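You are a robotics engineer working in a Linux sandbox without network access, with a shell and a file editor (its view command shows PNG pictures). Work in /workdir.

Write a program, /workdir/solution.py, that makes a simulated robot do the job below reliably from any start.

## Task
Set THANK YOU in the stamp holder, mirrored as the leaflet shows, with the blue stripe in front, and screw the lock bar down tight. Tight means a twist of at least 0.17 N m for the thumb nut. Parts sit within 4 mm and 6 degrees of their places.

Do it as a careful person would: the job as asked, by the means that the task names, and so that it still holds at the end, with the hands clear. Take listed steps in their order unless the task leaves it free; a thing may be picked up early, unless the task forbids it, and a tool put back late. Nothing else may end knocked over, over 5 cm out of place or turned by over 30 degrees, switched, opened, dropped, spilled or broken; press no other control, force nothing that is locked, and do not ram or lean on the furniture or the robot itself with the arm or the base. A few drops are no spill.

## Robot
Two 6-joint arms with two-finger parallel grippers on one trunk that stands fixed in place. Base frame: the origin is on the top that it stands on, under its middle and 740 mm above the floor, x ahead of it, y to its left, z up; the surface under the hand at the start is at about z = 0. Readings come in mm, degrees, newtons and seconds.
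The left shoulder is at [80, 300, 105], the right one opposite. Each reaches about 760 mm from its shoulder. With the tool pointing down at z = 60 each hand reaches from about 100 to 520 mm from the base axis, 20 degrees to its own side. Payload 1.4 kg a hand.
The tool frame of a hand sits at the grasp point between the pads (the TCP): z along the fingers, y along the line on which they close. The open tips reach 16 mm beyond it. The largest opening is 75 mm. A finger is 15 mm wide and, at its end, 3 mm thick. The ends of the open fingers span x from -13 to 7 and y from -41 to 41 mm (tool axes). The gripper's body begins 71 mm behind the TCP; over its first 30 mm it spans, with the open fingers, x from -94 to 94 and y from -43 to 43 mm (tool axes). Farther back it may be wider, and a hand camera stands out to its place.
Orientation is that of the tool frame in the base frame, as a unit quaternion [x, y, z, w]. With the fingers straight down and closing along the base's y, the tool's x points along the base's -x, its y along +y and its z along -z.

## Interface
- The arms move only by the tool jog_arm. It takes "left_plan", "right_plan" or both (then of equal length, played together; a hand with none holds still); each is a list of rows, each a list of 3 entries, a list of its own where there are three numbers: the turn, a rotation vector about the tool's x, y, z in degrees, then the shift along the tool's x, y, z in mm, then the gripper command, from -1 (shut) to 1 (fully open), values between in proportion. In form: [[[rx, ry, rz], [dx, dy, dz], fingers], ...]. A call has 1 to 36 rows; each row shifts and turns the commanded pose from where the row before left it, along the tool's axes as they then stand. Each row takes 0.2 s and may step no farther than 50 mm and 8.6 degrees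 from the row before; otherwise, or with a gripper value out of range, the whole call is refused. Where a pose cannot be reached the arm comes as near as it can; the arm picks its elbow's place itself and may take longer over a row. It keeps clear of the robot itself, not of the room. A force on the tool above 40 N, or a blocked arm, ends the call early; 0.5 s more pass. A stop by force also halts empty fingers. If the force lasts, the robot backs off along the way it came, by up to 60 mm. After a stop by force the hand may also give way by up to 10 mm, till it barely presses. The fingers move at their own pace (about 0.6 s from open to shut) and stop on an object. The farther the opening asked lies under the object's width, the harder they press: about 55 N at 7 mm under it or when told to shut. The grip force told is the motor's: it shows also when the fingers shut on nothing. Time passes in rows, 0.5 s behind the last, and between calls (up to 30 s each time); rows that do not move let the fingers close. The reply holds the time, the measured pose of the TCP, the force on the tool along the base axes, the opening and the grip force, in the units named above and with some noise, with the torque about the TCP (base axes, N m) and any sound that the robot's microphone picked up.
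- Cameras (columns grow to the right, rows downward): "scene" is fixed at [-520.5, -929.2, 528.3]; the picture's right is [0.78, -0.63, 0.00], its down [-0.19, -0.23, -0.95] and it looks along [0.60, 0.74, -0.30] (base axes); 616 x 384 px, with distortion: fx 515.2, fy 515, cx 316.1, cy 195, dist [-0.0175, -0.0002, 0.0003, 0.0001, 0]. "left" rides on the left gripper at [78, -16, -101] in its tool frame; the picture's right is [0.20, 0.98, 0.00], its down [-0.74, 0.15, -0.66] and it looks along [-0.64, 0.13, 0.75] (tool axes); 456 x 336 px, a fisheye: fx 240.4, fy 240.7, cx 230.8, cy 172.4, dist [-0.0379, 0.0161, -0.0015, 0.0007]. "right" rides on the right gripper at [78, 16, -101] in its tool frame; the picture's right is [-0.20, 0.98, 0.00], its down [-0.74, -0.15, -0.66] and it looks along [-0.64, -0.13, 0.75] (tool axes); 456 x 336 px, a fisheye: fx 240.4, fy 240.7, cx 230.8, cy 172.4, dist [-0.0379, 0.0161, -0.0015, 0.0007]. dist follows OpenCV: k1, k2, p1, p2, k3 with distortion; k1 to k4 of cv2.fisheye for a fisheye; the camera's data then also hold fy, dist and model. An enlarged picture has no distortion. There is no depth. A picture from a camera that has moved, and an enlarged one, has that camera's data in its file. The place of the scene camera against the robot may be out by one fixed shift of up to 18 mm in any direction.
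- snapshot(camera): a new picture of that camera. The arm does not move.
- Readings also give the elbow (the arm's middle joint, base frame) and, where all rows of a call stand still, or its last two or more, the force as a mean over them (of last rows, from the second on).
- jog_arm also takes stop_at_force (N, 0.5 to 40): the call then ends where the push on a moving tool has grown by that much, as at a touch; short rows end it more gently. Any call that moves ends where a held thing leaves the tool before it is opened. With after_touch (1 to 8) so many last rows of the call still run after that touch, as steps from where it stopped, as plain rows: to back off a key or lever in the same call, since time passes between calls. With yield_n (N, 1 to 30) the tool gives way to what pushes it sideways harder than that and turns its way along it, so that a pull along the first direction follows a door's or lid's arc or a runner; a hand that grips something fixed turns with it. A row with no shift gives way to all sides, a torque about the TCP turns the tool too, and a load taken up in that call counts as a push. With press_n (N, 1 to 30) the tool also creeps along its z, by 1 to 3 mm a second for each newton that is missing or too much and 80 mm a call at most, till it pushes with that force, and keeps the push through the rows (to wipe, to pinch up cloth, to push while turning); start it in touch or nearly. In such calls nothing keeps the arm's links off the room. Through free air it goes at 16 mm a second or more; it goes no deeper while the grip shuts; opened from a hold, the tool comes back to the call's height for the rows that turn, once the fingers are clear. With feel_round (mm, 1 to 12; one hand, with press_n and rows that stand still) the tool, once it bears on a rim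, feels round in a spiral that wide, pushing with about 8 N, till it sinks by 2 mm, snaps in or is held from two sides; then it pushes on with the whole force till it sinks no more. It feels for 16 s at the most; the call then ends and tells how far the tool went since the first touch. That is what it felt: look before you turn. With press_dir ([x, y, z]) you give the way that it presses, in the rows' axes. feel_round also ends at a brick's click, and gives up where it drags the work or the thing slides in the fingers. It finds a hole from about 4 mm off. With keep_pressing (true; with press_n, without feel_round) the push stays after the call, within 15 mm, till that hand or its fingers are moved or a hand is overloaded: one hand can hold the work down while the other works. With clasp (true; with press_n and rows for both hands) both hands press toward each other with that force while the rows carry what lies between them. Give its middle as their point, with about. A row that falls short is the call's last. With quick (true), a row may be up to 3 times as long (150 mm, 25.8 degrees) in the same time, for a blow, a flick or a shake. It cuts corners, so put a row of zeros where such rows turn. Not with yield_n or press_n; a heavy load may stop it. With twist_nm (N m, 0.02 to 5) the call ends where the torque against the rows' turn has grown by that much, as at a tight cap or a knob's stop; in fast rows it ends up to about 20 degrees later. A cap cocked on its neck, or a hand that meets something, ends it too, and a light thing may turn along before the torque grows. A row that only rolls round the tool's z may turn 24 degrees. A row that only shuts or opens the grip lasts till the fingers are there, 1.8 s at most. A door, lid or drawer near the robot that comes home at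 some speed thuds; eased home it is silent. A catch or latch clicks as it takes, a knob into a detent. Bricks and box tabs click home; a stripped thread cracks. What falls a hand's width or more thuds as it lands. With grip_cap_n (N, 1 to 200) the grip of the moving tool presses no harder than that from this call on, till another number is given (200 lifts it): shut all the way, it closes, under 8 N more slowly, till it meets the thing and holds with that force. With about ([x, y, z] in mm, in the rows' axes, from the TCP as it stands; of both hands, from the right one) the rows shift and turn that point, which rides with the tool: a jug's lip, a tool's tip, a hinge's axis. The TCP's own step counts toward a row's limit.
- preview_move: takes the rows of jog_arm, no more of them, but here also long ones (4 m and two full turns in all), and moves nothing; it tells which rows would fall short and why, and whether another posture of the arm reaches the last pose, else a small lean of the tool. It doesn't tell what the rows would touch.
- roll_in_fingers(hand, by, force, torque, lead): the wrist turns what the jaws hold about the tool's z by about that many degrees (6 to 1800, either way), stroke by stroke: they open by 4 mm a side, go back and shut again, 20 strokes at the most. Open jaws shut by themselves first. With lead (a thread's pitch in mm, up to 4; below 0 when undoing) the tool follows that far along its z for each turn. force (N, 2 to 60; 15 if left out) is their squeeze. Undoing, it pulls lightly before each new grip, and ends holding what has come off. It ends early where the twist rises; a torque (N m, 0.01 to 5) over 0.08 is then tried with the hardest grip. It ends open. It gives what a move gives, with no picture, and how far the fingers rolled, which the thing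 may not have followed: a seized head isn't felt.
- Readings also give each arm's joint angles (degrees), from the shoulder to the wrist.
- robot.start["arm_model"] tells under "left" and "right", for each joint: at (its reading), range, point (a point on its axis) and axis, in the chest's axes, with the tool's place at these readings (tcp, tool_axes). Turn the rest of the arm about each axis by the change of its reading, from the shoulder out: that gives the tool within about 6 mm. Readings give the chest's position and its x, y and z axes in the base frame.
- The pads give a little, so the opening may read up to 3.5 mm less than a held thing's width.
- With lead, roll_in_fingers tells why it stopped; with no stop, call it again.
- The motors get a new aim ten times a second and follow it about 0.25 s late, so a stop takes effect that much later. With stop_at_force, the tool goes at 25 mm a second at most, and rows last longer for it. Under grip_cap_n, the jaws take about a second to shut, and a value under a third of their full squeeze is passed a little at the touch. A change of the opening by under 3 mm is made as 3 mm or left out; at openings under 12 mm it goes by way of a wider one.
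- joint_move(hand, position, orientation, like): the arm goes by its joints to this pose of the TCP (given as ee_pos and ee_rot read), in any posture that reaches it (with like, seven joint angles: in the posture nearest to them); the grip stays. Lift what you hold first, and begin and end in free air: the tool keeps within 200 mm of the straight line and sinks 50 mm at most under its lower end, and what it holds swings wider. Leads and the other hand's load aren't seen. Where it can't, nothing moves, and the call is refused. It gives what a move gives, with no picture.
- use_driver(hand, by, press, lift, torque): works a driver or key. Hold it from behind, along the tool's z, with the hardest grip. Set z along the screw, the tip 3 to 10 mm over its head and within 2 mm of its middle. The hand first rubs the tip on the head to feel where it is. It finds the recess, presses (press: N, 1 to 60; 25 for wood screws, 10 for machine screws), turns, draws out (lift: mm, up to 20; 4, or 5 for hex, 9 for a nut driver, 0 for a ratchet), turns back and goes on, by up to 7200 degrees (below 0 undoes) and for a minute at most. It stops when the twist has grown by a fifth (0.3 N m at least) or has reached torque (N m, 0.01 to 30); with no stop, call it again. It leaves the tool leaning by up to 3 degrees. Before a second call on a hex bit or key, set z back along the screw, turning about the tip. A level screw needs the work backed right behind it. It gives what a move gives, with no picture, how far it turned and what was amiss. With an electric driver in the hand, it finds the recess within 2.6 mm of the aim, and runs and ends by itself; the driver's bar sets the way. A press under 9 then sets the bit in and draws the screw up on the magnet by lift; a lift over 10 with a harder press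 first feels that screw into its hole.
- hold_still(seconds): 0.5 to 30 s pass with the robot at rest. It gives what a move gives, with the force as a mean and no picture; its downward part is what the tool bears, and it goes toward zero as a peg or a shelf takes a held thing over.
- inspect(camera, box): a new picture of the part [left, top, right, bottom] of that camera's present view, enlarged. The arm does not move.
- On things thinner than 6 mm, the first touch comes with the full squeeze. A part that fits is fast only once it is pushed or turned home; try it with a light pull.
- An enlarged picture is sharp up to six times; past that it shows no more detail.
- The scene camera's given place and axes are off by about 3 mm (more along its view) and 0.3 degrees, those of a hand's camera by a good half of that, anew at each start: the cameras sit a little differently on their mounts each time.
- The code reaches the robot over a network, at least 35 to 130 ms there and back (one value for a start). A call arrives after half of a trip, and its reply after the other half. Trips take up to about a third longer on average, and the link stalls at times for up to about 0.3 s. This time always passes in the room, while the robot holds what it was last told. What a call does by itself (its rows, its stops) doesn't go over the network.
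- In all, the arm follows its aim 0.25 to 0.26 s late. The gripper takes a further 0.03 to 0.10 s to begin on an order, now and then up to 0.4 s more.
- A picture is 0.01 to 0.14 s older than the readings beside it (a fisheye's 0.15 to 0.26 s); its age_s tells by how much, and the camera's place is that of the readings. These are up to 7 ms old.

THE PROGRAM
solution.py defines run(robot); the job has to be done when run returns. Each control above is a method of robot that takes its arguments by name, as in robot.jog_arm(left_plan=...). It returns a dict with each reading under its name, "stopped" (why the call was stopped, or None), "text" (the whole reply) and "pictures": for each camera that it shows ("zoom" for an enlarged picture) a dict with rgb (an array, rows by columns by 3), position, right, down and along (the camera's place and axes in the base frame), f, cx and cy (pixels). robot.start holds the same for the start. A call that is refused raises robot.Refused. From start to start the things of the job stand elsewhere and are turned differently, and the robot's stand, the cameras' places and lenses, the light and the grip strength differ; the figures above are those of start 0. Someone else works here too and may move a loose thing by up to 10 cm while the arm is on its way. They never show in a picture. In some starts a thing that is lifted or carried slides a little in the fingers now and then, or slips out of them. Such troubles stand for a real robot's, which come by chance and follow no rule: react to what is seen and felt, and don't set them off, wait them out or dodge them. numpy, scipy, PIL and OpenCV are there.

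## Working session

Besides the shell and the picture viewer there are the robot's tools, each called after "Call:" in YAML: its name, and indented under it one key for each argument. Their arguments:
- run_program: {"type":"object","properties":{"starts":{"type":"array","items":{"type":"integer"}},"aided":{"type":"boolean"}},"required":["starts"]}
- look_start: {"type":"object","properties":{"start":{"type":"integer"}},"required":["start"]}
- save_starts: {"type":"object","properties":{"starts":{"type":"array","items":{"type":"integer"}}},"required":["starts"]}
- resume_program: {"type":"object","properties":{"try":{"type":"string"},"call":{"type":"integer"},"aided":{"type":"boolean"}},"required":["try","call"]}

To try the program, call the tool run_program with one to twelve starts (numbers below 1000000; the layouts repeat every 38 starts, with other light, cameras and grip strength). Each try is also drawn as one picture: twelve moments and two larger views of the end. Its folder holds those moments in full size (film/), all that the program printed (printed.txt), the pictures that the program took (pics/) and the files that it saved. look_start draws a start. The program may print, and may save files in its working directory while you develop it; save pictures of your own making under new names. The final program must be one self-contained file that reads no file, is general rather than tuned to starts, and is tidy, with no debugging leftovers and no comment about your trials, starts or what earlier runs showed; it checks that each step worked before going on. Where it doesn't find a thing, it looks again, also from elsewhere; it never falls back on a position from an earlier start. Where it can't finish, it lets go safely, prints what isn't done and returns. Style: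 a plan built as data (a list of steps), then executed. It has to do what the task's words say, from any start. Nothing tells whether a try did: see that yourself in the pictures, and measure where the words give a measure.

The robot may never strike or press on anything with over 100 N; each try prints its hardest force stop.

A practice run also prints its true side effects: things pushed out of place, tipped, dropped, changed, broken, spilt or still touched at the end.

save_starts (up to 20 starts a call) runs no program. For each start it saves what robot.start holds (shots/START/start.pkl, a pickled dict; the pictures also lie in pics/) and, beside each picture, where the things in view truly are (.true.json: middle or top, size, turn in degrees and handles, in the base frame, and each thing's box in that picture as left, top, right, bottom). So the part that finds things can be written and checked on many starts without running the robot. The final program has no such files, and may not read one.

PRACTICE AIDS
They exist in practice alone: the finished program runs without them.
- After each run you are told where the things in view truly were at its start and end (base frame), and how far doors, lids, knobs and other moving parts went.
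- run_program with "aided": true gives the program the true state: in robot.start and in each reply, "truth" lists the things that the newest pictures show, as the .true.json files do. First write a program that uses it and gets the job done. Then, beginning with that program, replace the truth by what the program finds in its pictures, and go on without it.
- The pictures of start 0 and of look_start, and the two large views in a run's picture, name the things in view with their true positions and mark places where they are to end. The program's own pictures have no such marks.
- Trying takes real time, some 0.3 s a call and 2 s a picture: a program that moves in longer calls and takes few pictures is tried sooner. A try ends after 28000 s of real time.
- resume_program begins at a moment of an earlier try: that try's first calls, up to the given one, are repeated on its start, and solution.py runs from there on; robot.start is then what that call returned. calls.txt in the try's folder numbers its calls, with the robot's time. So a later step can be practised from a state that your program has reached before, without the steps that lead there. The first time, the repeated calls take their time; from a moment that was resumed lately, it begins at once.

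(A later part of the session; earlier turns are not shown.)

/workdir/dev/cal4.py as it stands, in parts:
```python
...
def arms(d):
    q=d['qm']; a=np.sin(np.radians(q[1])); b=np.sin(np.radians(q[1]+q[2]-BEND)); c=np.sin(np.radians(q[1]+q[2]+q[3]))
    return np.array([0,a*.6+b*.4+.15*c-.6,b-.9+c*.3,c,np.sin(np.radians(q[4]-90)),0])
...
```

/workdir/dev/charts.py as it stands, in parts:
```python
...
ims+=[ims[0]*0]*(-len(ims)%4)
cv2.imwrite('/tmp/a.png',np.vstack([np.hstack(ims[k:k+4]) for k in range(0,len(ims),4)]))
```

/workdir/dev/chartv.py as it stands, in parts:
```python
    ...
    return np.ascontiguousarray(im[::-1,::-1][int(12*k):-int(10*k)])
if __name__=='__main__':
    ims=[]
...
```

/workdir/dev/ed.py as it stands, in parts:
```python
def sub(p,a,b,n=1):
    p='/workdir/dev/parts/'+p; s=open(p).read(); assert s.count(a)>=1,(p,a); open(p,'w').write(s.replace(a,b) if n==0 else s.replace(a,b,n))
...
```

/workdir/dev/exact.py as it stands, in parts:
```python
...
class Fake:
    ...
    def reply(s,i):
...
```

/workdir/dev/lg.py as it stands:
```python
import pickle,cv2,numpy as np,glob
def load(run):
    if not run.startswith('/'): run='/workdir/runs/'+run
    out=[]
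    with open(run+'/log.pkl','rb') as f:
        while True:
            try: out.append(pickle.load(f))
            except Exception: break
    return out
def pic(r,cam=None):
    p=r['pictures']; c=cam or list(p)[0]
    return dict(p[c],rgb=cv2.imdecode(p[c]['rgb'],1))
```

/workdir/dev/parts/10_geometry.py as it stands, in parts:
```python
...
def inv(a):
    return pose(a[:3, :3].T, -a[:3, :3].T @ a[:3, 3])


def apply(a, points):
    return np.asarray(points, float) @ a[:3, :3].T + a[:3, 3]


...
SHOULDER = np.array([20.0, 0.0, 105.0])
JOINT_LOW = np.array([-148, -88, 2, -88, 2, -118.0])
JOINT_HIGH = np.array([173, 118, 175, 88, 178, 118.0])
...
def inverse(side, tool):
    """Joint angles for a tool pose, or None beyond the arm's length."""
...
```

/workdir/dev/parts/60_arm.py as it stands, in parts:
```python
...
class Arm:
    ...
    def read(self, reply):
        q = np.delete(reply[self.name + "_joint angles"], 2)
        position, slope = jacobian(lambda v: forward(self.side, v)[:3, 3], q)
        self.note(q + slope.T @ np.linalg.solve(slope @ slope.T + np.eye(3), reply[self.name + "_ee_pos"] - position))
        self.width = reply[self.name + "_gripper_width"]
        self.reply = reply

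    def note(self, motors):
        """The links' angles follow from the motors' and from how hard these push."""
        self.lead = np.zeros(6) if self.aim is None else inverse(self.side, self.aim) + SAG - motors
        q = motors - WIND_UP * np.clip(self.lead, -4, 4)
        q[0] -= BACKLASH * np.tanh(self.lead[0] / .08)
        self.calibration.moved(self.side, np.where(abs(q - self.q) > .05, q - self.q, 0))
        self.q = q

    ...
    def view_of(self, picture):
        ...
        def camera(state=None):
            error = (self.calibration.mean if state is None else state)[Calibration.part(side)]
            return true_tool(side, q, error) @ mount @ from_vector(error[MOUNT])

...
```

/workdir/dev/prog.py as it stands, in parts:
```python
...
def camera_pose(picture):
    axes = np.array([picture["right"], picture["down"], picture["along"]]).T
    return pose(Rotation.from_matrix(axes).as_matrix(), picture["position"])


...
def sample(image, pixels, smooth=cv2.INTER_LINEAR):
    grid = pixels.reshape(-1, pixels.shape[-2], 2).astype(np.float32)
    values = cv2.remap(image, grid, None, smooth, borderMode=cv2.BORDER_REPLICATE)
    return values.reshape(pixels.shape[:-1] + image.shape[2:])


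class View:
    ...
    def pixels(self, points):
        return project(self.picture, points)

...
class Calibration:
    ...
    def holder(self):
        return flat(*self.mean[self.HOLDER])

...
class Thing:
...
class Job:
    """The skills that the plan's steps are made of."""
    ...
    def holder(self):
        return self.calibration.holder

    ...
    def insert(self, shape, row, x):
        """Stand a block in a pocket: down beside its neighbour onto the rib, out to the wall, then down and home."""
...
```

Call:
run_program:
  starts: [0,37,2,27,4,5,6,7,20,9,10,11]
  aided: true

```text
start 0: the program ran to its end; ended at 418 s after 316 calls; force stops 0; side effects: none; picture: runs/043_start0/film.png
truly, at the start (base frame, mm): stamp holder middle [281.0, -29.0, 21.0], turned -105.0 degrees; letter t block middle [376.0, -195.0, 17.0], turned 177.0 degrees; letter h block middle [194.0, 128.0, 17.0], turned -5.0 degrees; letter a block middle [337.0, -156.0, 17.0], turned 85.0 degrees; letter n block middle [267.0, 137.0, 17.0], turned 168.0 degrees; letter k block middle [423.0, 110.0, 17.0], turned 116.0 degrees; heart block middle [161.0, 195.0, 17.0], turned -11.0 degrees; letter y block middle [176.0, 33.0, 17.0], turned -17.0 degrees; letter o block middle [410.0, -335.0, 17.0], turned 3.0 degrees; letter u block middle [241.0, 293.0, 17.0], turned -25.0 degrees; heart block middle [294.0, -188.0, 17.0], turned 23.0 degrees; lock bar middle [392.0, -84.0, 6.0], turned -92.0 degrees; thumb nut middle [62.0, -64.0, 7.0], turned 60.0 degrees; lantern post middle [385.0, -433.0, 80.0], turned 90.0 degrees; letter e block middle [275.0, -295.0, 17.0], turned -87.0 degrees; letter v block middle [275.0, 215.0, 17.0], turned -89.0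 degrees
truly, at the end (base frame, mm): stamp holder middle [281.0, -29.0, 21.0], turned -105.0 degrees; letter t block middle [262.0, -33.0, 31.0], turned -99.0 degrees; letter h block middle [292.0, -61.0, 27.0], turned 165.0 degrees; letter a block middle [343.0, -157.0, 17.0], turned 110.0 degrees; letter n block middle [267.0, 137.0, 17.0], turned 168.0 degrees; letter k block middle [423.0, 110.0, 17.0], turned 116.0 degrees; heart block middle [161.0, 195.0, 17.0], turned -11.0 degrees; letter y block middle [176.0, 33.0, 17.0], turned -17.0 degrees; letter o block middle [410.0, -335.0, 17.0], turned 3.0 degrees; letter u block middle [241.0, 293.0, 17.0], turned -25.0 degrees; heart block middle [294.0, -188.0, 17.0], turned 23.0 degrees; lock bar middle [392.0, -84.0, 6.0], turned -92.0 degrees; thumb nut middle [62.0, -64.0, 7.0], turned 60.0 degrees; thumb nut middle [491.0, -280.0, 7.0], turned -156.0 degrees; doily panel middle [235.0, -575.0, 59.0], turned 0.0 degrees; doily panel middle [235.0, -537.0, 59.0], turned 0.0 degrees
truly, parts that move: pink mailer back wall turns from 90 (shut) to 0 (open) degrees: -0 at the start, -0 to -0 on the way, -0 at the end; pink mailer right lid wing turns from 90 (shut) to 0 (open) degrees: 0 at the start, 0 to 0 on the way, 0 at the end
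finished

start 37: the program ran to its end; ended at 567 s after 389 calls; force stops 0; side effects: none; picture: runs/043_start37/film.png
truly, at the start (base frame, mm): stamp holder middle [336.0, 10.0, 21.0], turned -90.0 degrees; letter t block middle [400.0, -204.0, 17.0], turned 26.0 degrees; letter h block middle [241.0, 304.0, 17.0], turned -48.0 degrees; letter a block middle [167.0, -134.0, 17.0], turned -180.0 degrees; letter n block middle [403.0, 255.0, 17.0], turned -78.0 degrees; letter k block middle [188.0, 140.0, 17.0], turned -110.0 degrees; heart block middle [231.0, 29.0, 17.0], turned 5.0 degrees; letter y block middle [212.0, -35.0, 17.0], turned -11.0 degrees; letter o block middle [297.0, 138.0, 17.0], turned -147.0 degrees; letter u block middle [484.0, 149.0, 17.0], turned 64.0 degrees; heart block middle [286.0, -123.0, 17.0], turned 143.0 degrees; lock bar middle [451.0, -3.0, 6.0], turned -101.0 degrees; thumb nut middle [458.0, -122.0, 7.0], turned -173.0 degrees; thumb nut middle [185.0, 50.0, 7.0], turned 139.0 degrees; lantern post middle [435.0, -383.0, 80.0], turned 90.0 degrees; letter v block middle [325.0, 265.0, 17.0], turned -89.0 degrees
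truly, at the end (base frame, mm): stamp holder middle [337.0, 10.0, 21.0], turned -90.0 degrees; letter t block middle [362.0, -31.0, 29.0], turned -90.0 degrees; letter h block middle [362.0, -11.0, 29.0], turned -90.0 degrees; letter a block middle [320.0, 27.0, 28.0], turned -153.0 degrees; letter n block middle [357.0, 10.0, 28.0], turned 88.0 degrees; letter k block middle [188.0, 140.0, 17.0], turned -110.0 degrees; heart block middle [231.0, 29.0, 17.0], turned 5.0 degrees; letter y block middle [212.0, -35.0, 17.0], turned -11.0 degrees; letter o block middle [297.0, 138.0, 17.0], turned -147.0 degrees; letter u block middle [484.0, 149.0, 17.0], turned 64.0 degrees; heart block middle [286.0, -123.0, 17.0], turned 143.0 degrees; lock bar middle [451.0, -3.0, 6.0], turned -101.0 degrees; thumb nut middle [361.0, 34.0, 19.0], turned 17.0 degrees; thumb nut middle [185.0, 50.0, 7.0], turned 139.0 degrees; pink mailer middle [112.0, 690.0, 2.0], turned -90.0 degrees; pink mailer front wall middle [22.0, 690.0, 2.0], turned to 0.0 degrees (shut 90.0, open 0.0)
truly, parts that move: pink mailer front wall turns from 90 (shut) to 0 (open) degrees: 0 at the start, 0 to 0 on the way, 0 at the end; pink mailer right back ear turns from 90 (shut) to 0 (open) degrees: 0 at the start, 0 to 0 on the way, 0 at the end; pink mailer right outer wall turns from 90 (shut) to 0 (open) degrees: -0 at the start, -0 to -0 on the way, -0 at the end; pink mailer right lid wing turns from 90 (shut) to 0 (open) degrees: 0 at the start, 0 to 0 on the way, 0 at the end; pink mailer right inner wall turns from 90 (shut) to 0 (open) degrees: 0 at the start, 0 to 0 on the way, 0 at the end
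finished

start 2: the program ran to its end; ended at 598 s after 403 calls; force stops 0; side effects: none; picture: runs/043_start2/film.png
truly, at the start (base frame, mm): stamp holder middle [331.0, 49.0, 21.0], turned -81.0 degrees; letter t block middle [348.0, -326.0, 17.0], turned 63.0 degrees; letter h block middle [395.0, 299.0, 17.0], turned 131.0 degrees; letter a block middle [392.0, -115.0, 17.0], turned -168.0 degrees; letter n block middle [233.0, -80.0, 17.0], turned -108.0 degrees; letter k block middle [424.0, 151.0, 17.0], turned 38.0 degrees; heart block middle [168.0, 145.0, 17.0], turned -86.0 degrees; letter y block middle [455.0, -190.0, 17.0], turned 177.0 degrees; letter o block middle [149.0, -134.0, 17.0], turned 48.0 degrees; letter u block middle [197.0, -13.0, 17.0], turned -86.0 degrees; heart block middle [200.0, 311.0, 17.0], turned 57.0 degrees; lock bar middle [464.0, -40.0, 6.0], turned 87.0 degrees; thumb nut middle [481.0, 75.0, 7.0], turned 62.0 degrees; thumb nut middle [282.0, -99.0, 7.0], turned 132.0 degrees; lantern post middle [435.0, -383.0, 80.0], turned 90.0 degrees; letter v block middle [325.0, 265.0, 17.0], turned -89.0 degrees
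truly, at the end (base frame, mm): stamp holder middle [331.0, 49.0, 21.0], turned -81.0 degrees; letter t block middle [362.0, 12.0, 29.0], turned -81.0 degrees; letter h block middle [358.0, 33.0, 29.0], turned 99.0 degrees; letter a block middle [356.0, 53.0, 29.0], turned -81.0 degrees; letter n block middle [309.0, 57.0, 31.0], turned -93.0 degrees; letter k block middle [343.0, 94.0, 31.0], turned -75.0 degrees; heart block middle [168.0, 145.0, 17.0], turned -86.0 degrees; letter y block middle [455.0, -190.0, 17.0], turned 177.0 degrees; letter o block middle [149.0, -134.0, 17.0], turned 48.0 degrees; letter u block middle [197.0, -13.0, 17.0], turned -86.0 degrees; heart block middle [200.0, 311.0, 17.0], turned 57.0 degrees; lock bar middle [464.0, -40.0, 6.0], turned 87.0 degrees; thumb nut middle [481.0, 75.0, 7.0], turned 62.0 degrees; thumb nut middle [320.0, 29.0, 22.0], turned -101.0 degrees; pink mailer middle [112.0, 690.0, 2.0], turned -90.0 degrees; pink mailer back wall middle [203.0, 690.0, 2.0], turned to -0.0 degrees (shut 90.0, open 0.0)
truly, parts that move: pink mailer back wall turns from 90 (shut) to 0 (open) degrees: -0 at the start, -0 to -0 on the way, -0 at the end; pink mailer right back ear turns from 90 (shut) to 0 (open) degrees: 0 at the start, 0 to 0 on the way, 0 at the end; pink mailer right outer wall turns from 90 (shut) to 0 (open) degrees: -0 at the start, -0 to -0 on the way, -0 at the end; pink mailer right lid wing turns from 90 (shut) to 0 (open) degrees: 0 at the start, 0 to 0 on the way, 0 at the end
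finished

start 27: the program ran to its end; ended at 842 s after 526 calls; force stops 0; side effects: none; picture: runs/043_start27/film.png
truly, at the start (base frame, mm): stamp holder middle [318.0, -30.0, 21.0], turned -87.0 degrees; letter t block middle [323.0, 101.0, 17.0], turned 135.0 degrees; letter h block middle [279.0, 253.0, 17.0], turned -122.0 degrees; letter a block middle [137.0, -191.0, 17.0], turned -178.0 degrees; letter n block middle [410.0, 86.0, 17.0], turned -132.0 degrees; letter k block middle [485.0, 100.0, 17.0], turned -83.0 degrees; heart block middle [182.0, -116.0, 17.0], turned -168.0 degrees; letter y block middle [253.0, -219.0, 17.0], turned -8.0 degrees; letter o block middle [204.0, -69.0, 17.0], turned -112.0 degrees; heart block middle [476.0, -23.0, 17.0], turned -63.0 degrees; lock bar middle [425.0, -72.0, 6.0], turned -91.0 degrees; thumb nut middle [373.0, 190.0, 7.0], turned -40.0 degrees; thumb nut middle [410.0, -252.0, 7.0], turned 108.0 degrees; letter e block middle [325.0, -295.0, 17.0], turned -87.0 degrees; letter v block middle [325.0, 215.0, 17.0], turned -89.0 degrees; lantern post middle [435.0, -433.0, 80.0], turned 90.0 degrees
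truly, at the end (base frame, mm): stamp holder middle [318.0, -30.0, 21.0], turned -87.0 degrees; letter t block middle [345.0, -69.0, 29.0], turned -87.0 degrees; letter h block middle [344.0, -49.0, 29.0], turned 93.0 degrees; letter a block middle [343.0, -29.0, 29.0], turned -87.0 degrees; letter n block middle [342.0, -9.0, 29.0], turned 93.0 degrees; letter k block middle [341.0, 11.0, 29.0], turned -87.0 degrees; heart block middle [182.0, -116.0, 17.0], turned -168.0 degrees; letter y block middle [306.0, -58.0, 27.0], turned 3.0 degrees; letter o block middle [464.0, -144.0, 10.0], turned -84.0 degrees; letter u block middle [183.0, 91.0, 17.0], turned -70.0 degrees; heart block middle [476.0, -23.0, 17.0], turned -63.0 degrees; lock bar middle [425.0, -72.0, 6.0], turned -91.0 degrees; thumb nut middle [298.0, -97.0, 23.0], turned -43.0 degrees; thumb nut middle [410.0, -252.0, 7.0], turned 108.0 degrees; doily panel middle [285.0, -575.0, 59.0], turned 0.0 degrees; letter v block middle [325.0, 215.0, 17.0], turned -89.0 degrees
truly, parts that move: pink mailer left outer wall turns from 90 (shut) to 0 (open) degrees: -0 at the start, -0 to -0 on the way, -0 at the end; pink mailer front wall turns from 90 (shut) to 0 (open) degrees: 0 at the start, 0 to 0 on the way, 0 at the end; pink mailer right back ear turns from 90 (shut) to 0 (open) degrees: 0 at the start, 0 to 0 on the way, 0 at the end; pink mailer back wall turns from 90 (shut) to 0 (open) degrees: -0 at the start, -0 to -0 on the way, -0 at the end; pink mailer right outer wall turns from 90 (shut) to 0 (open) degrees: -0 at the start, -0 to -0 on the way, -0 at the end; pink mailer right lid wing turns from 90 (shut) to 0 (open) degrees: 0 at the start, 0 to 0 on the way, 0 at the end; pink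 mailer right inner wall turns from 90 (shut) to 0 (open) degrees: 0 at the start, 0 to 0 on the way, 0 at the end
finished

start 4: the program ran to its end; ended at 733 s after 478 calls; force stops 0; side effects: none; picture: runs/043_start4/film.png
truly, at the start (base frame, mm): stamp holder middle [294.0, 5.0, 21.0], turned -93.0 degrees; letter t block middle [151.0, 45.0, 17.0], turned 79.0 degrees; letter h block middle [269.0, 207.0, 17.0], turned 90.0 degrees; letter a block middle [277.0, -135.0, 17.0], turned -134.0 degrees; letter n block middle [352.0, 257.0, 17.0], turned -15.0 degrees; letter k block middle [104.0, -62.0, 17.0], turned -28.0 degrees; heart block middle [248.0, 129.0, 17.0], turned 78.0 degrees; letter y block middle [309.0, -190.0, 17.0], turned 132.0 degrees; letter o block middle [378.0, -225.0, 17.0], turned -36.0 degrees; letter u block middle [154.0, 85.0, 17.0], turned -177.0 degrees; lock bar middle [404.0, 51.0, 6.0], turned 69.0 degrees; thumb nut middle [203.0, 81.0, 7.0], turned 142.0 degrees; thumb nut middle [159.0, -80.0, 7.0], turned -24.0 degrees; lantern post middle [385.0, -383.0, 80.0], turned 90.0 degrees; lantern post middle [385.0, -431.0, 80.0], turned 90.0 degrees; letter v block middle [275.0, 265.0, 17.0], turned -89.0 degrees
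truly, at the end (base frame, mm): stamp holder middle [294.0, 5.0, 21.0], turned -93.0 degrees; letter t block middle [317.0, -37.0, 29.0], turned -93.0 degrees; letter h block middle [319.0, -17.0, 29.0], turned 87.0 degrees; letter a block middle [320.0, 3.0, 29.0], turned -93.0 degrees; letter n block middle [320.0, 23.0, 29.0], turned -92.0 degrees; letter k block middle [322.0, 44.0, 29.0], turned -93.0 degrees; heart block middle [248.0, 129.0, 17.0], turned 78.0 degrees; letter y block middle [276.0, 0.0, 29.0], turned -94.0 degrees; letter o block middle [344.0, -211.0, 10.0], turned 152.0 degrees; letter u block middle [167.0, 37.0, 10.0], turned -168.0 degrees; heart block middle [138.0, 174.0, 17.0], turned 25.0 degrees; lock bar middle [404.0, 51.0, 6.0], turned 69.0 degrees; thumb nut middle [203.0, 81.0, 7.0], turned 142.0 degrees; thumb nut middle [275.0, -27.0, 24.0], turned 74.0 degrees; pink mailer back wall middle [153.0, 690.0, 2.0], turned to -0.0 degrees (shut 90.0, open 0.0); pink mailer middle [62.0, 690.0, 2.0], turned -90.0 degrees
truly, parts that move: pink mailer back wall turns from 90 (shut) to 0 (open) degrees: -0 at the start, -0 to -0 on the way, -0 at the end; pink mailer right back ear turns from 90 (shut) to 0 (open) degrees: 0 at the start, 0 to 0 on the way, 0 at the end; pink mailer right lid wing turns from 90 (shut) to 0 (open) degrees: 0 at the start, 0 to 0 on the way, 0 at the end
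finished

start 5: the program ran to its end; ended at 973 s after 615 calls; force stops 0; side effects: none; picture: runs/043_start5/film.png
truly, at the start (base frame, mm): stamp holder middle [336.0, 10.0, 21.0], turned -90.0 degrees; letter h block middle [406.0, 232.0, 17.0], turned -45.0 degrees; letter a block middle [414.0, -26.0, 17.0], turned 106.0 degrees; letter n block middle [247.0, -47.0, 17.0], turned 43.0 degrees; letter k block middle [406.0, 181.0, 17.0], turned -93.0 degrees; heart block middle [240.0, 202.0, 17.0], turned 87.0 degrees; letter y block middle [209.0, -133.0, 17.0], turned -167.0 degrees; letter o block middle [47.0, -94.0, 17.0], turned -5.0 degrees; letter u block middle [201.0, -5.0, 17.0], turned 119.0 degrees; heart block middle [285.0, 194.0, 17.0], turned 97.0 degrees; lock bar middle [455.0, 10.0, 6.0], turned -88.0 degrees; thumb nut middle [276.0, -138.0, 7.0], turned -131.0 degrees; thumb nut middle [355.0, -144.0, 7.0], turned 127.0 degrees; lantern post middle [435.0, -383.0, 80.0], turned 90.0 degrees; letter v block middle [325.0, 265.0, 17.0], turned -89.0 degrees; letter e block middle [325.0, -245.0, 17.0], turned -87.0 degrees
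truly, at the end (base frame, mm): stamp holder middle [337.0, 10.0, 21.0], turned -90.0 degrees; letter t block middle [362.0, -30.0, 29.0], turned -90.0 degrees; letter h block middle [361.0, -10.0, 29.0], turned -90.0 degrees; letter a block middle [362.0, 10.0, 29.0], turned -90.0 degrees; letter n block middle [361.0, 30.0, 29.0], turned -90.0 degrees; letter k block middle [361.0, 50.0, 29.0], turned -90.0 degrees; heart block middle [330.0, 63.0, 40.0], turned -95.0 degrees; letter y block middle [319.0, -5.0, 29.0], turned -90.0 degrees; letter o block middle [318.0, 15.0, 29.0], turned -90.0 degrees; letter u block middle [318.0, 35.0, 29.0], turned -90.0 degrees; heart block middle [325.0, -31.0, 36.0], turned -90.0 degrees; lock bar middle [455.0, 10.0, 6.0], turned -88.0 degrees; thumb nut middle [388.0, -144.0, 7.0], turned 81.0 degrees; thumb nut middle [354.0, -145.0, 7.0], turned 126.0 degrees; pink mailer middle [112.0, 690.0, 2.0], turned -90.0 degrees; pink mailer back wall middle [203.0, 690.0, 2.0], turned to -0.0 degrees (shut 90.0, open 0.0)
truly, parts that move: pink mailer back wall turns from 90 (shut) to 0 (open) degrees: -0 at the start, -0 to -0 on the way, -0 at the end; pink mailer right outer wall turns from 90 (shut) to 0 (open) degrees: -0 at the start, -0 to -0 on the way, -0 at the end; pink mailer right back ear turns from 90 (shut) to 0 (open) degrees: 0 at the start, 0 to 0 on the way, 0 at the end; pink mailer right lid wing turns from 90 (shut) to 0 (open) degrees: 0 at the start, 0 to 0 on the way, 0 at the end; pink mailer right inner wall turns from 90 (shut) to 0 (open) degrees: 0 at the start, 0 to 0 on the way, 0 at the end
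finished

start 6: the program ran to its end; ended at 983 s after 641 calls; force stops 0; side effects: none; picture: runs/043_start6/film.png
truly, at the start (base frame, mm): stamp holder middle [258.0, 47.0, 21.0], turned -89.0 degrees; letter t block middle [0.0, -124.0, 17.0], turned 81.0 degrees; letter h block middle [149.0, 14.0, 17.0], turned -124.0 degrees; letter a block middle [300.0, -125.0, 17.0], turned -64.0 degrees; letter k block middle [127.0, 183.0, 17.0], turned 51.0 degrees; heart block middle [203.0, 336.0, 17.0], turned 75.0 degrees; letter y block middle [135.0, 66.0, 17.0], turned 124.0 degrees; letter o block middle [99.0, -46.0, 17.0], turned 161.0 degrees; letter u block middle [210.0, 170.0, 17.0], turned -158.0 degrees; heart block middle [387.0, 148.0, 17.0], turned -153.0 degrees; lock bar middle [373.0, 22.0, 6.0], turned -103.0 degrees; thumb nut middle [25.0, -79.0, 7.0], turned 39.0 degrees; thumb nut middle [316.0, -198.0, 7.0], turned -121.0 degrees; lantern post middle [335.0, -383.0, 80.0], turned 90.0 degrees; lantern post middle [335.0, -431.0, 80.0], turned 90.0 degrees; letter v block middle [225.0, 265.0, 17.0], turned -89.0 degrees
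truly, at the end (base frame, mm): stamp holder middle [258.0, 47.0, 21.0], turned -89.0 degrees; letter t block middle [284.0, 7.0, 29.0], turned -89.0 degrees; letter h block middle [284.0, 27.0, 29.0], turned -89.0 degrees; letter a block middle [283.0, 47.0, 29.0], turned -89.0 degrees; letter n block middle [283.0, 68.0, 29.0], turned 91.0 degrees; letter k block middle [283.0, 88.0, 29.0], turned -89.0 degrees; heart block middle [260.0, 78.0, 47.0], turned 1.0 degrees; letter y block middle [240.0, 30.0, 29.0], turned -89.0 degrees; letter o block middle [240.0, 53.0, 29.0], turned 92.0 degrees; letter u block middle [239.0, 74.0, 29.0], turned -89.0 degrees; heart block middle [241.0, 6.0, 29.0], turned -89.0 degrees; lock bar middle [373.0, 22.0, 6.0], turned -103.0 degrees; thumb nut middle [265.0, 27.0, 45.0], turned -42.0 degrees; thumb nut middle [316.0, -198.0, 7.0], turned -121.0 degrees; pink mailer back wall middle [103.0, 690.0, 2.0], turned to -0.0 degrees (shut 90.0, open 0.0); pink mailer lid middle [191.0, 690.0, 2.0], turned to -0.0 degrees (shut 90.0, open 0.0)
truly, parts that move: pink mailer back wall turns from 90 (shut) to 0 (open) degrees: -0 at the start, -0 to -0 on the way, -0 at the end; pink mailer lid turns from 90 (shut) to 0 (open) degrees: -0 at the start, -0 to -0 on the way, -0 at the end; pink mailer right back ear turns from 90 (shut) to 0 (open) degrees: 0 at the start, 0 to 0 on the way, 0 at the end; pink mailer right lid wing turns from 90 (shut) to 0 (open) degrees: 0 at the start, 0 to 0 on the way, 0 at the end
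finished

start 7: the program ran to its end; ended at 1154 s after 679 calls; force stops 0; side effects: none; picture: runs/043_start7/film.png
truly, at the start (base frame, mm): stamp holder middle [339.0, -2.0, 21.0], turned -97.0 degrees; letter t block middle [425.0, -150.0, 17.0], turned -177.0 degrees; letter h block middle [452.0, 131.0, 17.0], turned -114.0 degrees; letter a block middle [196.0, 226.0, 17.0], turned 159.0 degrees; letter n block middle [313.0, 160.0, 17.0], turned -15.0 degrees; letter k block middle [242.0, -11.0, 17.0], turned 14.0 degrees; heart block middle [262.0, 149.0, 17.0], turned 102.0 degrees; letter y block middle [146.0, -48.0, 17.0], turned 149.0 degrees; letter o block middle [405.0, -262.0, 17.0], turned -166.0 degrees; letter u block middle [234.0, 305.0, 17.0], turned 163.0 degrees; heart block middle [286.0, -162.0, 17.0], turned 39.0 degrees; lock bar middle [446.0, -34.0, 6.0], turned 100.0 degrees; thumb nut middle [238.0, 48.0, 7.0], turned 99.0 degrees; thumb nut middle [130.0, 24.0, 7.0], turned 71.0 degrees; lantern post middle [435.0, -383.0, 80.0], turned 90.0 degrees; letter v block middle [325.0, 265.0, 17.0], turned -89.0 degrees
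truly, at the end (base frame, mm): stamp holder middle [339.0, -2.0, 21.0], turned -97.0 degrees; letter t block middle [359.0, -46.0, 29.0], turned -97.0 degrees; letter h block middle [361.0, -26.0, 29.0], turned 83.0 degrees; letter a block middle [364.0, -6.0, 29.0], turned -97.0 degrees; letter n block middle [366.0, 14.0, 29.0], turned -97.0 degrees; letter k block middle [368.0, 34.0, 29.0], turned -97.0 degrees; heart block middle [316.0, -41.0, 29.0], turned -97.0 degrees; letter y block middle [318.0, -21.0, 29.0], turned -97.0 degrees; letter o block middle [320.0, -1.0, 29.0], turned -97.0 degrees; letter u block middle [323.0, 19.0, 29.0], turned -97.0 degrees; heart block middle [325.0, 39.0, 29.0], turned -97.0 degrees; lock bar middle [446.0, -34.0, 6.0], turned 100.0 degrees; thumb nut middle [355.0, -46.0, 52.0], turned 2.0 degrees; thumb nut middle [365.0, -78.0, 19.0], turned -27.0 degrees; letter e block middle [325.0, -245.0, 17.0], turned -87.0 degrees; stamp leaflet middle [602.0, -87.0, 133.0], turned -92.0 degrees
truly, parts that move: pink mailer back wall turns from 90 (shut) to 0 (open) degrees: -0 at the start, -0 to -0 on the way, -0 at the end; pink mailer right back ear turns from 90 (shut) to 0 (open) degrees: 0 at the start, 0 to 0 on the way, 0 at the end; pink mailer right outer wall turns from 90 (shut) to 0 (open) degrees: -0 at the start, -0 to -0 on the way, -0 at the end; pink mailer right lid wing turns from 90 (shut) to 0 (open) degrees: 0 at the start, 0 to 0 on the way, 0 at the end; pink mailer right inner wall turns from 90 (shut) to 0 (open) degrees: 0 at the start, 0 to 0 on the way, 0 at the end
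finished

start 20: the program ran to its end; ended at 176 s after 145 calls; force stops 0; side effects: none; picture: runs/043_start20/film.png
truly, at the start (base frame, mm): stamp holder middle [363.0, 42.0, 21.0], turned -81.0 degrees; letter t block middle [499.0, 74.0, 17.0], turned -141.0 degrees; letter h block middle [341.0, 180.0, 17.0], turned -109.0 degrees; letter a block middle [318.0, -122.0, 17.0], turned -170.0 degrees; letter n block middle [451.0, -184.0, 17.0], turned 131.0 degrees; letter k block middle [225.0, 231.0, 17.0], turned 7.0 degrees; heart block middle [100.0, 4.0, 17.0], turned 55.0 degrees; letter y block middle [166.0, -26.0, 17.0], turned 94.0 degrees; letter o block middle [187.0, 86.0, 17.0], turned 160.0 degrees; letter u block middle [462.0, 152.0, 17.0], turned 127.0 degrees; heart block middle [490.0, 221.0, 17.0], turned -69.0 degrees; lock bar middle [456.0, 35.0, 6.0], turned -93.0 degrees; thumb nut middle [255.0, 103.0, 7.0], turned -65.0 degrees; thumb nut middle [398.0, -185.0, 7.0], turned 133.0 degrees; lantern post middle [435.0, -383.0, 80.0], turned 90.0 degrees; letter v block middle [325.0, 265.0, 17.0], turned -89.0 degrees
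truly, at the end (base frame, mm): stamp holder middle [363.0, 42.0, 21.0], turned -81.0 degrees; letter t block middle [489.0, 45.0, 17.0], turned -145.0 degrees; letter h block middle [341.0, 180.0, 17.0], turned -109.0 degrees; letter a block middle [318.0, -122.0, 17.0], turned -170.0 degrees; letter n block middle [451.0, -184.0, 17.0], turned 131.0 degrees; letter k block middle [225.0, 231.0, 17.0], turned 7.0 degrees; heart block middle [100.0, 4.0, 17.0], turned 55.0 degrees; letter y block middle [166.0, -26.0, 17.0], turned 94.0 degrees; letter o block middle [187.0, 86.0, 17.0], turned 160.0 degrees; letter u block middle [462.0, 152.0, 17.0], turned 127.0 degrees; heart block middle [490.0, 221.0, 17.0], turned -69.0 degrees; lock bar middle [456.0, 35.0, 6.0], turned -93.0 degrees; thumb nut middle [255.0, 103.0, 7.0], turned -65.0 degrees; thumb nut middle [398.0, -185.0, 7.0], turned 133.0 degrees; stamp leaflet middle [629.0, 10.0, 133.0], turned -90.0 degrees; pink mailer middle [112.0, 690.0, 2.0], turned -90.0 degrees
truly, parts that move: pink mailer back wall turns from 90 (shut) to 0 (open) degrees: -0 at the start, -0 to -0 on the way, -0 at the end; pink mailer right back ear turns from 90 (shut) to 0 (open) degrees: 0 at the start, 0 to 0 on the way, 0 at the end; pink mailer right outer wall turns from 90 (shut) to 0 (open) degrees: -0 at the start, -0 to -0 on the way, -0 at the end; pink mailer right lid wing turns from 90 (shut) to 0 (open) degrees: 0 at the start, 0 to 0 on the way, 0 at the end
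CRASH
TypeError: unsupported operand type(s) for -: 'float' and 'NoneType'

start 9: the program ran to its end; ended at 1050 s after 658 calls; force stops 0; side effects: none; picture: runs/043_start9/film.png
truly, at the start (base frame, mm): stamp holder middle [261.0, 19.0, 21.0], turned -97.0 degrees; letter t block middle [416.0, -83.0, 17.0], turned -168.0 degrees; letter h block middle [111.0, 135.0, 17.0], turned -26.0 degrees; letter a block middle [225.0, -119.0, 17.0], turned 112.0 degrees; letter n block middle [408.0, 246.0, 17.0], turned -119.0 degrees; letter k block middle [338.0, 182.0, 17.0], turned 64.0 degrees; heart block middle [292.0, 154.0, 17.0], turned -97.0 degrees; letter y block middle [404.0, -142.0, 17.0], turned -178.0 degrees; letter o block middle [43.0, -104.0, 17.0], turned 117.0 degrees; letter u block middle [254.0, 196.0, 17.0], turned 127.0 degrees; heart block middle [109.0, 51.0, 17.0], turned -7.0 degrees; lock bar middle [391.0, 30.0, 6.0], turned 57.0 degrees; thumb nut middle [356.0, -221.0, 7.0], turned 26.0 degrees; thumb nut middle [123.0, -119.0, 7.0], turned -177.0 degrees; lantern post middle [385.0, -333.0, 80.0], turned 90.0 degrees; letter v block middle [275.0, 315.0, 17.0], turned -89.0 degrees
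truly, at the end (base frame, mm): stamp holder middle [261.0, 19.0, 21.0], turned -97.0 degrees; letter t block middle [282.0, -23.0, 29.0], turned -97.0 degrees; letter h block middle [284.0, -4.0, 29.0], turned -97.0 degrees; letter a block middle [287.0, 16.0, 29.0], turned -97.0 degrees; letter n block middle [289.0, 36.0, 29.0], turned 83.0 degrees; letter k block middle [291.0, 56.0, 29.0], turned -97.0 degrees; heart block middle [248.0, 60.0, 29.0], turned -97.0 degrees; letter y block middle [241.0, 1.0, 29.0], turned -97.0 degrees; letter o block middle [243.0, 21.0, 29.0], turned 83.0 degrees; letter u block middle [246.0, 40.0, 29.0], turned -97.0 degrees; heart block middle [238.0, -19.0, 29.0], turned -97.0 degrees; lock bar middle [263.0, -3.0, 41.0], turned -97.0 degrees; thumb nut middle [231.0, 97.0, 19.0], turned 28.0 degrees; thumb nut middle [277.0, -60.0, 19.0], turned -142.0 degrees; pink mailer right back ear middle [151.0, 624.0, 2.0], turned to 0.0 degrees (shut 90.0, open 0.0); pink mailer back wall middle [153.0, 740.0, 2.0], turned to -0.0 degrees (shut 90.0, open 0.0)
truly, parts that move: pink mailer right lid wing turns from 90 (shut) to 0 (open) degrees: 0 at the start, 0 to 0 on the way, 0 at the end; pink mailer lid turns from 90 (shut) to 0 (open) degrees: -0 at the start, -0 to -0 on the way, -0 at the end; pink mailer right back ear turns from 90 (shut) to 0 (open) degrees: 0 at the start, 0 to 0 on the way, 0 at the end; pink mailer back wall turns from 90 (shut) to 0 (open) degrees: -0 at the start, -0 to -0 on the way, -0 at the end
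finished

start 10: the program ran to its end; ended at 1266 s after 786 calls; force stops 0; side effects: none; picture: runs/043_start10/film.png
truly, at the start (base frame, mm): stamp holder middle [333.0, -20.0, 21.0], turned -87.0 degrees; letter t block middle [448.0, 111.0, 17.0], turned 113.0 degrees; letter a block middle [225.0, -65.0, 17.0], turned 49.0 degrees; letter n block middle [139.0, -67.0, 17.0], turned -86.0 degrees; letter k block middle [288.0, 135.0, 17.0], turned -82.0 degrees; heart block middle [458.0, 189.0, 17.0], turned -2.0 degrees; letter y block middle [164.0, -186.0, 17.0], turned 58.0 degrees; letter o block middle [325.0, -211.0, 17.0], turned 177.0 degrees; letter u block middle [174.0, 27.0, 17.0], turned 129.0 degrees; heart block middle [109.0, 134.0, 17.0], turned 160.0 degrees; lock bar middle [454.0, -73.0, 6.0], turned -96.0 degrees; thumb nut middle [380.0, -164.0, 7.0], turned 62.0 degrees; thumb nut middle [275.0, -246.0, 7.0], turned 57.0 degrees; letter e block middle [325.0, -295.0, 17.0], turned -87.0 degrees; letter v block middle [325.0, 215.0, 17.0], turned -89.0 degrees; lantern post middle [435.0, -433.0, 80.0], turned 90.0 degrees
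truly, at the end (base frame, mm): stamp holder middle [333.0, -20.0, 21.0], turned -87.0 degrees; letter t block middle [361.0, -59.0, 29.0], turned -87.0 degrees; letter h block middle [360.0, -39.0, 29.0], turned -87.0 degrees; letter a block middle [358.0, -19.0, 29.0], turned -86.0 degrees; letter n block middle [357.0, 1.0, 29.0], turned -86.0 degrees; letter k block middle [356.0, 22.0, 29.0], turned -86.0 degrees; heart block middle [313.0, 19.0, 29.0], turned -87.0 degrees; letter y block middle [316.0, -42.0, 29.0], turned -87.0 degrees; letter o block middle [316.0, -21.0, 29.0], turned -87.0 degrees; letter u block middle [314.0, -1.0, 29.0], turned -86.0 degrees; heart block middle [317.0, -62.0, 29.0], turned -87.0 degrees; lock bar middle [337.0, -19.0, 24.0], turned -86.0 degrees; thumb nut middle [306.0, -94.0, 19.0], turned -47.0 degrees; thumb nut middle [356.0, 20.0, 52.0], turned -119.0 degrees; pink mailer back wall middle [203.0, 640.0, 2.0], turned to -0.0 degrees (shut 90.0, open 0.0); pink mailer left outer wall middle [112.0, 765.0, 2.0], turned to -0.0 degrees (shut 90.0, open 0.0)
truly, parts that move: pink mailer back wall turns from 90 (shut) to 0 (open) degrees: -0 at the start, -0 to -0 on the way, -0 at the end; pink mailer right back ear turns from 90 (shut) to 0 (open) degrees: 0 at the start, 0 to 0 on the way, 0 at the end; pink mailer right lid wing turns from 90 (shut) to 0 (open) degrees: 0 at the start, 0 to 0 on the way, 0 at the end; pink mailer left outer wall turns from 90 (shut) to 0 (open) degrees: -0 at the start, -0 to -0 on the way, -0 at the end
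finished

start 11: the program ran to its end; ended at 1201 s after 751 calls; force stops 0; side effects: none; picture: runs/043_start11/film.png
truly, at the start (base frame, mm): stamp holder middle [337.0, -3.0, 21.0], turned -86.0 degrees; letter t block middle [386.0, -133.0, 17.0], turned -68.0 degrees; letter h block middle [361.0, 218.0, 17.0], turned -124.0 degrees; letter a block middle [468.0, -195.0, 17.0], turned 42.0 degrees; letter n block middle [234.0, -18.0, 17.0], turned -44.0 degrees; heart block middle [129.0, 136.0, 17.0], turned 14.0 degrees; letter y block middle [260.0, -125.0, 17.0], turned 6.0 degrees; letter o block middle [182.0, -117.0, 17.0], turned 39.0 degrees; letter u block middle [427.0, -22.0, 17.0], turned 150.0 degrees; heart block middle [202.0, 109.0, 17.0], turned 38.0 degrees; lock bar middle [480.0, -38.0, 6.0], turned -97.0 degrees; thumb nut middle [321.0, 163.0, 7.0], turned 141.0 degrees; thumb nut middle [143.0, -14.0, 7.0], turned -13.0 degrees; lantern post middle [435.0, -383.0, 80.0], turned 90.0 degrees; letter v block middle [325.0, 265.0, 17.0], turned -89.0 degrees; letter e block middle [325.0, -245.0, 17.0], turned -87.0 degrees
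truly, at the end (base frame, mm): stamp holder middle [337.0, -3.0, 21.0], turned -86.0 degrees; letter t block middle [365.0, -41.0, 29.0], turned -86.0 degrees; letter h block middle [364.0, -21.0, 29.0], turned 94.0 degrees; letter a block middle [362.0, -1.0, 29.0], turned -86.0 degrees; letter n block middle [361.0, 19.0, 29.0], turned -86.0 degrees; letter k block middle [360.0, 39.0, 29.0], turned -86.0 degrees; heart block middle [317.0, 37.0, 29.0], turned -86.0 degrees; letter y block middle [320.0, -24.0, 29.0], turned -86.0 degrees; letter o block middle [319.0, -4.0, 29.0], turned 94.0 degrees; letter u block middle [318.0, 17.0, 29.0], turned -86.0 degrees; heart block middle [322.0, -44.0, 29.0], turned -86.0 degrees; lock bar middle [341.0, -3.0, 24.0], turned -86.0 degrees; thumb nut middle [339.0, -6.0, 45.0], turned 53.0 degrees; thumb nut middle [350.0, -60.0, 43.0], turned -176.0 degrees; doily panel middle [285.0, -525.0, 59.0], turned 0.0 degrees; letter e block middle [325.0, -245.0, 17.0], turned -87.0 degrees
truly, parts that move: pink mailer back wall turns from 90 (shut) to 0 (open) degrees: -0 at the start, -0 to -0 on the way, -0 at the end; pink mailer front wall turns from 90 (shut) to 0 (open) degrees: 0 at the start, 0 to 0 on the way, 0 at the end; pink mailer right back ear turns from 90 (shut) to 0 (open) degrees: 0 at the start, 0 to 0 on the way, 0 at the end; pink mailer right outer wall turns from 90 (shut) to 0 (open) degrees: -0 at the start, -0 to -0 on the way, -0 at the end; pink mailer right wall top turns from 90 (shut) to 0 (open) degrees: 0 at the start, 0 to 0 on the way, 0 at the end; pink mailer right lid wing turns from 90 (shut) to 0 (open) degrees: 0 at the start, 0 to 0 on the way, 0 at the end
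finished
```

```bash
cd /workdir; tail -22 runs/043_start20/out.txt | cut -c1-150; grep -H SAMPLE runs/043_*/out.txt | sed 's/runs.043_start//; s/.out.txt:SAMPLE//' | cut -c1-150
```

```text
    if not self.approach(thing, move):
           ~~~~~~~~~~~~~^^^^^^^^^^^^^
  File "/workdir/dev/hooks.py", line 8, in g
    r=f(*a,**k)
  File "/workdir/dev/prog.py", line 1936, in approach
    seen = self.eyes.look_over(arm, thing.place[:2, 3], 55)
  File "/workdir/dev/prog.py", line 1730, in look_over
    return self.take_in(self.see_small_things(arm, centre, half))
                        ~~~~~~~~~~~~~~~~~~~~~^^^^^^^^^^^^^^^^^^^
  File "/workdir/dev/prog.py", line 1697, in see_small_things
    view = arm.zoom(square(centre, half))
  File "/workdir/dev/prog.py", line 1231, in zoom
    return self.view_of(self.robot.inspect(camera=self.name, box=box)["pictures"]["zoom"])
           ~~~~~~~~~~~~^^^^^^^^^^^^^^^^^^^^^^^^^^^^^^^^^^^^^^^^^^^^^^^^^^^^^^^^^^^^^^^^^^^
  File "/workdir/dev/prog.py", line 1201, in view_of
    self.note(inverse(self.side, camera_pose(picture) @ inv(self.mount)))
    ~~~~~~~~~^^^^^^^^^^^^^^^^^^^^^^^^^^^^^^^^^^^^^^^^^^^^^^^^^^^^^^^^^^^^
  File "/workdir/dev/prog.py", line 1025, in note
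    self.lead = np.zeros(6) if self.aim is None else inverse(self.side, self.aim) + SAG - motors
                                                     ~~~~~~~~~~~~~~~~~~~~~~~~~~~~~~~~~~~^~~~~~~~
TypeError: unsupported operand type(s) for -: 'float' and 'NoneType'
END clock 175 calls 145 pics 82 cpu 29 mem 262
0 T [169, 174, 179, 190, 195, 201] TRUE t[9 -20 31 y5 t22]
0 H [229, 234, 239, 249, 254, 259] TRUE h[30 14 27 y-90 t79]
0 nut [285, 290, 295, 305, 310, 316] TRUE 
10 nut [595, 600, 605, 615, 620, 625] TRUE nut[-39 22 52 y-32 t0]
10 nut [653, 658, 663, 672, 678, 683] TRUE nut[72 -34 19 y40 t180] nut[-39 22 52 y-32 t0]
11 nut [553, 558, 563, 572, 577, 582] TRUE nut[3 -2 45 y139 t0]
11 nut [722, 727, 732, 741, 746, 751] TRUE nut[3 -2 45 y139 t0] nut[58 5 43 y-90 t90]
2 N [265, 270, 275, 284, 289, 294] TRUE n[-20 -20 32 y-5 t28]
2 K [320, 325, 330, 340, 345, 350] TRUE k[-43 15 31 y6 t77]
2 nut [375, 380, 385, 393, 398, 403] TRUE nut[18 -17 22 y-20 t161]
27 Y [384, 389, 394, 403, 408, 413] TRUE y[29 -17 27 y90 t90]
27 O [439, 444, 449, 458, 463, 468] TRUE 
27 nut [497, 503, 508, 516, 521, 526] TRUE nut[66 -27 23 y44 t50]
37 A [249, 254, 259, 268, 273, 278] TRUE a[-21 -18 28 y-45 t101]
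37 N [306, 311, 316, 324, 329, 334] TRUE n[-14 18 31 y174 t88]
37 nut [361, 366, 371, 379, 384, 389] TRUE nut[-24 20 19 y107 t180]
4 U [393, 398, 403, 413, 418, 423] TRUE 
4 nut [450, 455, 460, 468, 473, 478] TRUE nut[33 -21 24 y167 t90]
5 heart [475, 480, 485, 493, 498, 503] TRUE heart[41 -16 36 y0 t42]
5 heart [528, 533, 539, 547, 553, 558] TRUE heart[-53 -10 40 y-5 t44] heart[41 -16 36 y0 t41]
5 nut [587, 592, 597, 605, 610, 615] TRUE 
6 heart [538, 543, 548, 556, 561, 567] TRUE heart[-31 -1 47 y90 t90] heart[41 -21 29 y0 t0]
6 nut [611, 616, 621, 630, 635, 641] TRUE nut[20 3 45 y47 t38]
7 nut [593, 598, 604, 614, 619, 624] TRUE nut[72 32 19 y70 t180]
7 nut [650, 655, 660, 669, 674, 679] TRUE nut[42 18 52 y99 t0] nut[72 32 19 y70 t180]
9 bar [514, 519, 524, 533, 538, 544] TRUE bar[22 1 41 y1 t14]
9 nut [571, 576, 581, 590, 595, 601] TRUE nut[76 22 19 y-45 t0]
9 nut [629, 634, 639, 648, 653, 658] TRUE nut[-74 -43 19 y125 t180] nut[76 22 19 y-45 t0]
```

```bash
cd /workdir && grep -v -E "^ +(File|[~^]|r=f|return|self|view|seen|if )" runs/043_start20/out.txt | sed -n 1,40p | cut -c1-260 | grep -v -E "find_holder|  holder" | head -14; python - <<'E'
import sys; sys.path.insert(0,'dev')
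from lg import *
import numpy as np
L=load('043_start20')
for i in range(138,146):
    n,k,r=L[i][:3]; print(i,n,[ (s,np.round(r[s+'_joint angles'],1).tolist(),r[s+'_ee_pos']) for s in ('left','right') if s+'_joint angles' in r and abs(r[s+'_joint angles'][0])<70])
E
```

```text
   0    0 ===== raise the arms
   7   17 ===== find the parts
 110  121 ===== measure the arms against the holder
 140  170 ===== turn the blue stripe to the front
 140  170 ===== set T
 140  170 move T right turn 180 lean 30 sway 0 (498 74 -141) -> (393 6 -81) effort 5.7 last
Traceback (most recent call last):
TypeError: unsupported operand type(s) for -: 'float' and 'NoneType'
END clock 175 calls 145 pics 82 cpu 29 mem 262
138 jog_arm [('right', [53.8, 47.1, 0.0, 43.4, 85.3, 89.6, -66.3], [363.1, 47.3, 101.3])]
139 jog_arm [('right', [53.8, 47.1, 0.0, 43.4, 85.2, 89.6, -66.3], [362.6, 47.7, 101.5])]
140 inspect []
141 joint_move [('right', [53.8, 47.1, 0.0, 43.4, 85.2, 89.6, -66.3], [362.9, 47.4, 101.6])]
142 preview_move []
143 jog_arm [('right', [40.3, 61.5, 0.0, 19.7, 65.1, 90.8, 0.2], [505.0, 74.2, 103.5])]
144 jog_arm [('right', [40.2, 61.5, 0.0, 17.0, 65.6, 90.8, 0.2], [508.6, 75.7, 117.7])]
145 inspect []
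```

```bash
cd /workdir && python - <<'E'
import sys; sys.path.insert(0,'dev')
from ed import *
sub('10_geometry.py','JOINT_LOW = np.array([-148, -88, 2, -88, 2, -118.0])','JOINT_LOW = np.array([-148, -88, 23, -88, 2, -118.0])      # the elbow is kept from stretching straight')
sub('60_arm.py','''        self.note(inverse(self.side, camera_pose(picture) @ inv(self.mount)))
''','''        motors = inverse(self.side, camera_pose(picture) @ inv(self.mount))
        if motors is not None:
            self.note(motors)
''')
E
python dev/build.py
cat > dev/samples.py <<'E'
import sys; sys.path.insert(0,'/workdir/dev')
from exact import *
import re,prog as P,os
def samples(prefix='043'):
    f='/tmp/samples_%s.pkl'%prefix; out=[]
    for d in sorted(glob.glob('/workdir/runs/%s_*'%prefix)):
        before=[]
        for l in open(d+'/out.txt'):
            m=re.match(r'SAMPLE (\w+) (\[.*?\]) TRUE (.*)',l)
            if m:
                tr=[np.array(list(map(float,t))) for t in re.findall(r'\[(-?\d+) (-?\d+) (-?\d+) y(-?\d+) t(\d+)\]',m[3])]
                new=[t for t in tr if not any(abs(t[:3]-b[:3]).max()<3 for b in before)]; before+=new
                out.append((d.split('/')[-1],m[1],eval(m[2]),new[0] if new else None,list(before)))
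    return out
def views(run,idx):
    R=Fake(run,None); j=P.Job(R); vs=[]
    shapes=dict(P.BLOCKS,bar=P.BAR,nut=P.NUT); st=R.L[idx[-1]][3]
    j.calibration.mean,j.calibration.cov=st['mean'].copy(),st['cov'].astype(float); j.calibration.moved=lambda *a:None
    j.table.fitted=[P.Thing(shapes[n],p) for n,p in st['fitted']]; j.table.loose=[P.Thing(shapes[n],p) for n,p in st['loose'] if n in shapes]
    for i in idx:
        cam=R.L[i][1]['camera']; arm=j.arms[cam=='right']; arm.aim=R.L[i][3]['aim'][cam]
        k=max(k for k in range(i) if cam+'_gripper_width' in R.L[k][2]); arm.read(R.L[k][2])
        v=arm.view_of(list(R.reply(i)['pictures'].values())[0]); m=R.L[i][3]['mean']
        j.calibration.mean=m.copy(); c=P.inv(j.holder)@v.camera(); j.calibration.mean=st['mean'].copy(); c=j.holder@c
        v.camera=lambda c=c:c; vs.append(v)
    j.eyes.has_holder=True; j.arm=arm
    return j,vs
if __name__=='__main__':
    ims=[]
    for run,name,idx,t,_ in samples():
        if t is None: continue
        j,vs=views(run,idx); v=vs[0]
        H=j.holder; g=np.dstack(np.meshgrid(np.arange(-105,105,.7),np.arange(62,-68,-.7),t[2]))
        im=P.sample(v.picture['rgb'],v.pixels(P.apply(P.inv(v.camera())@H,g)))[...,::-1].copy()
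        cv2.putText(im,run[9:]+' '+name,(3,14),0,.5,(0,0,255),1); ims.append(im)
    ims+=[ims[0]*0]*(-len(ims)%5)
    cv2.imwrite('/tmp/a.png',np.vstack([np.hstack(ims[k:k+5]) for k in range(0,len(ims),5)]))
E
python dev/samples.py
```

```text
(no output)
```

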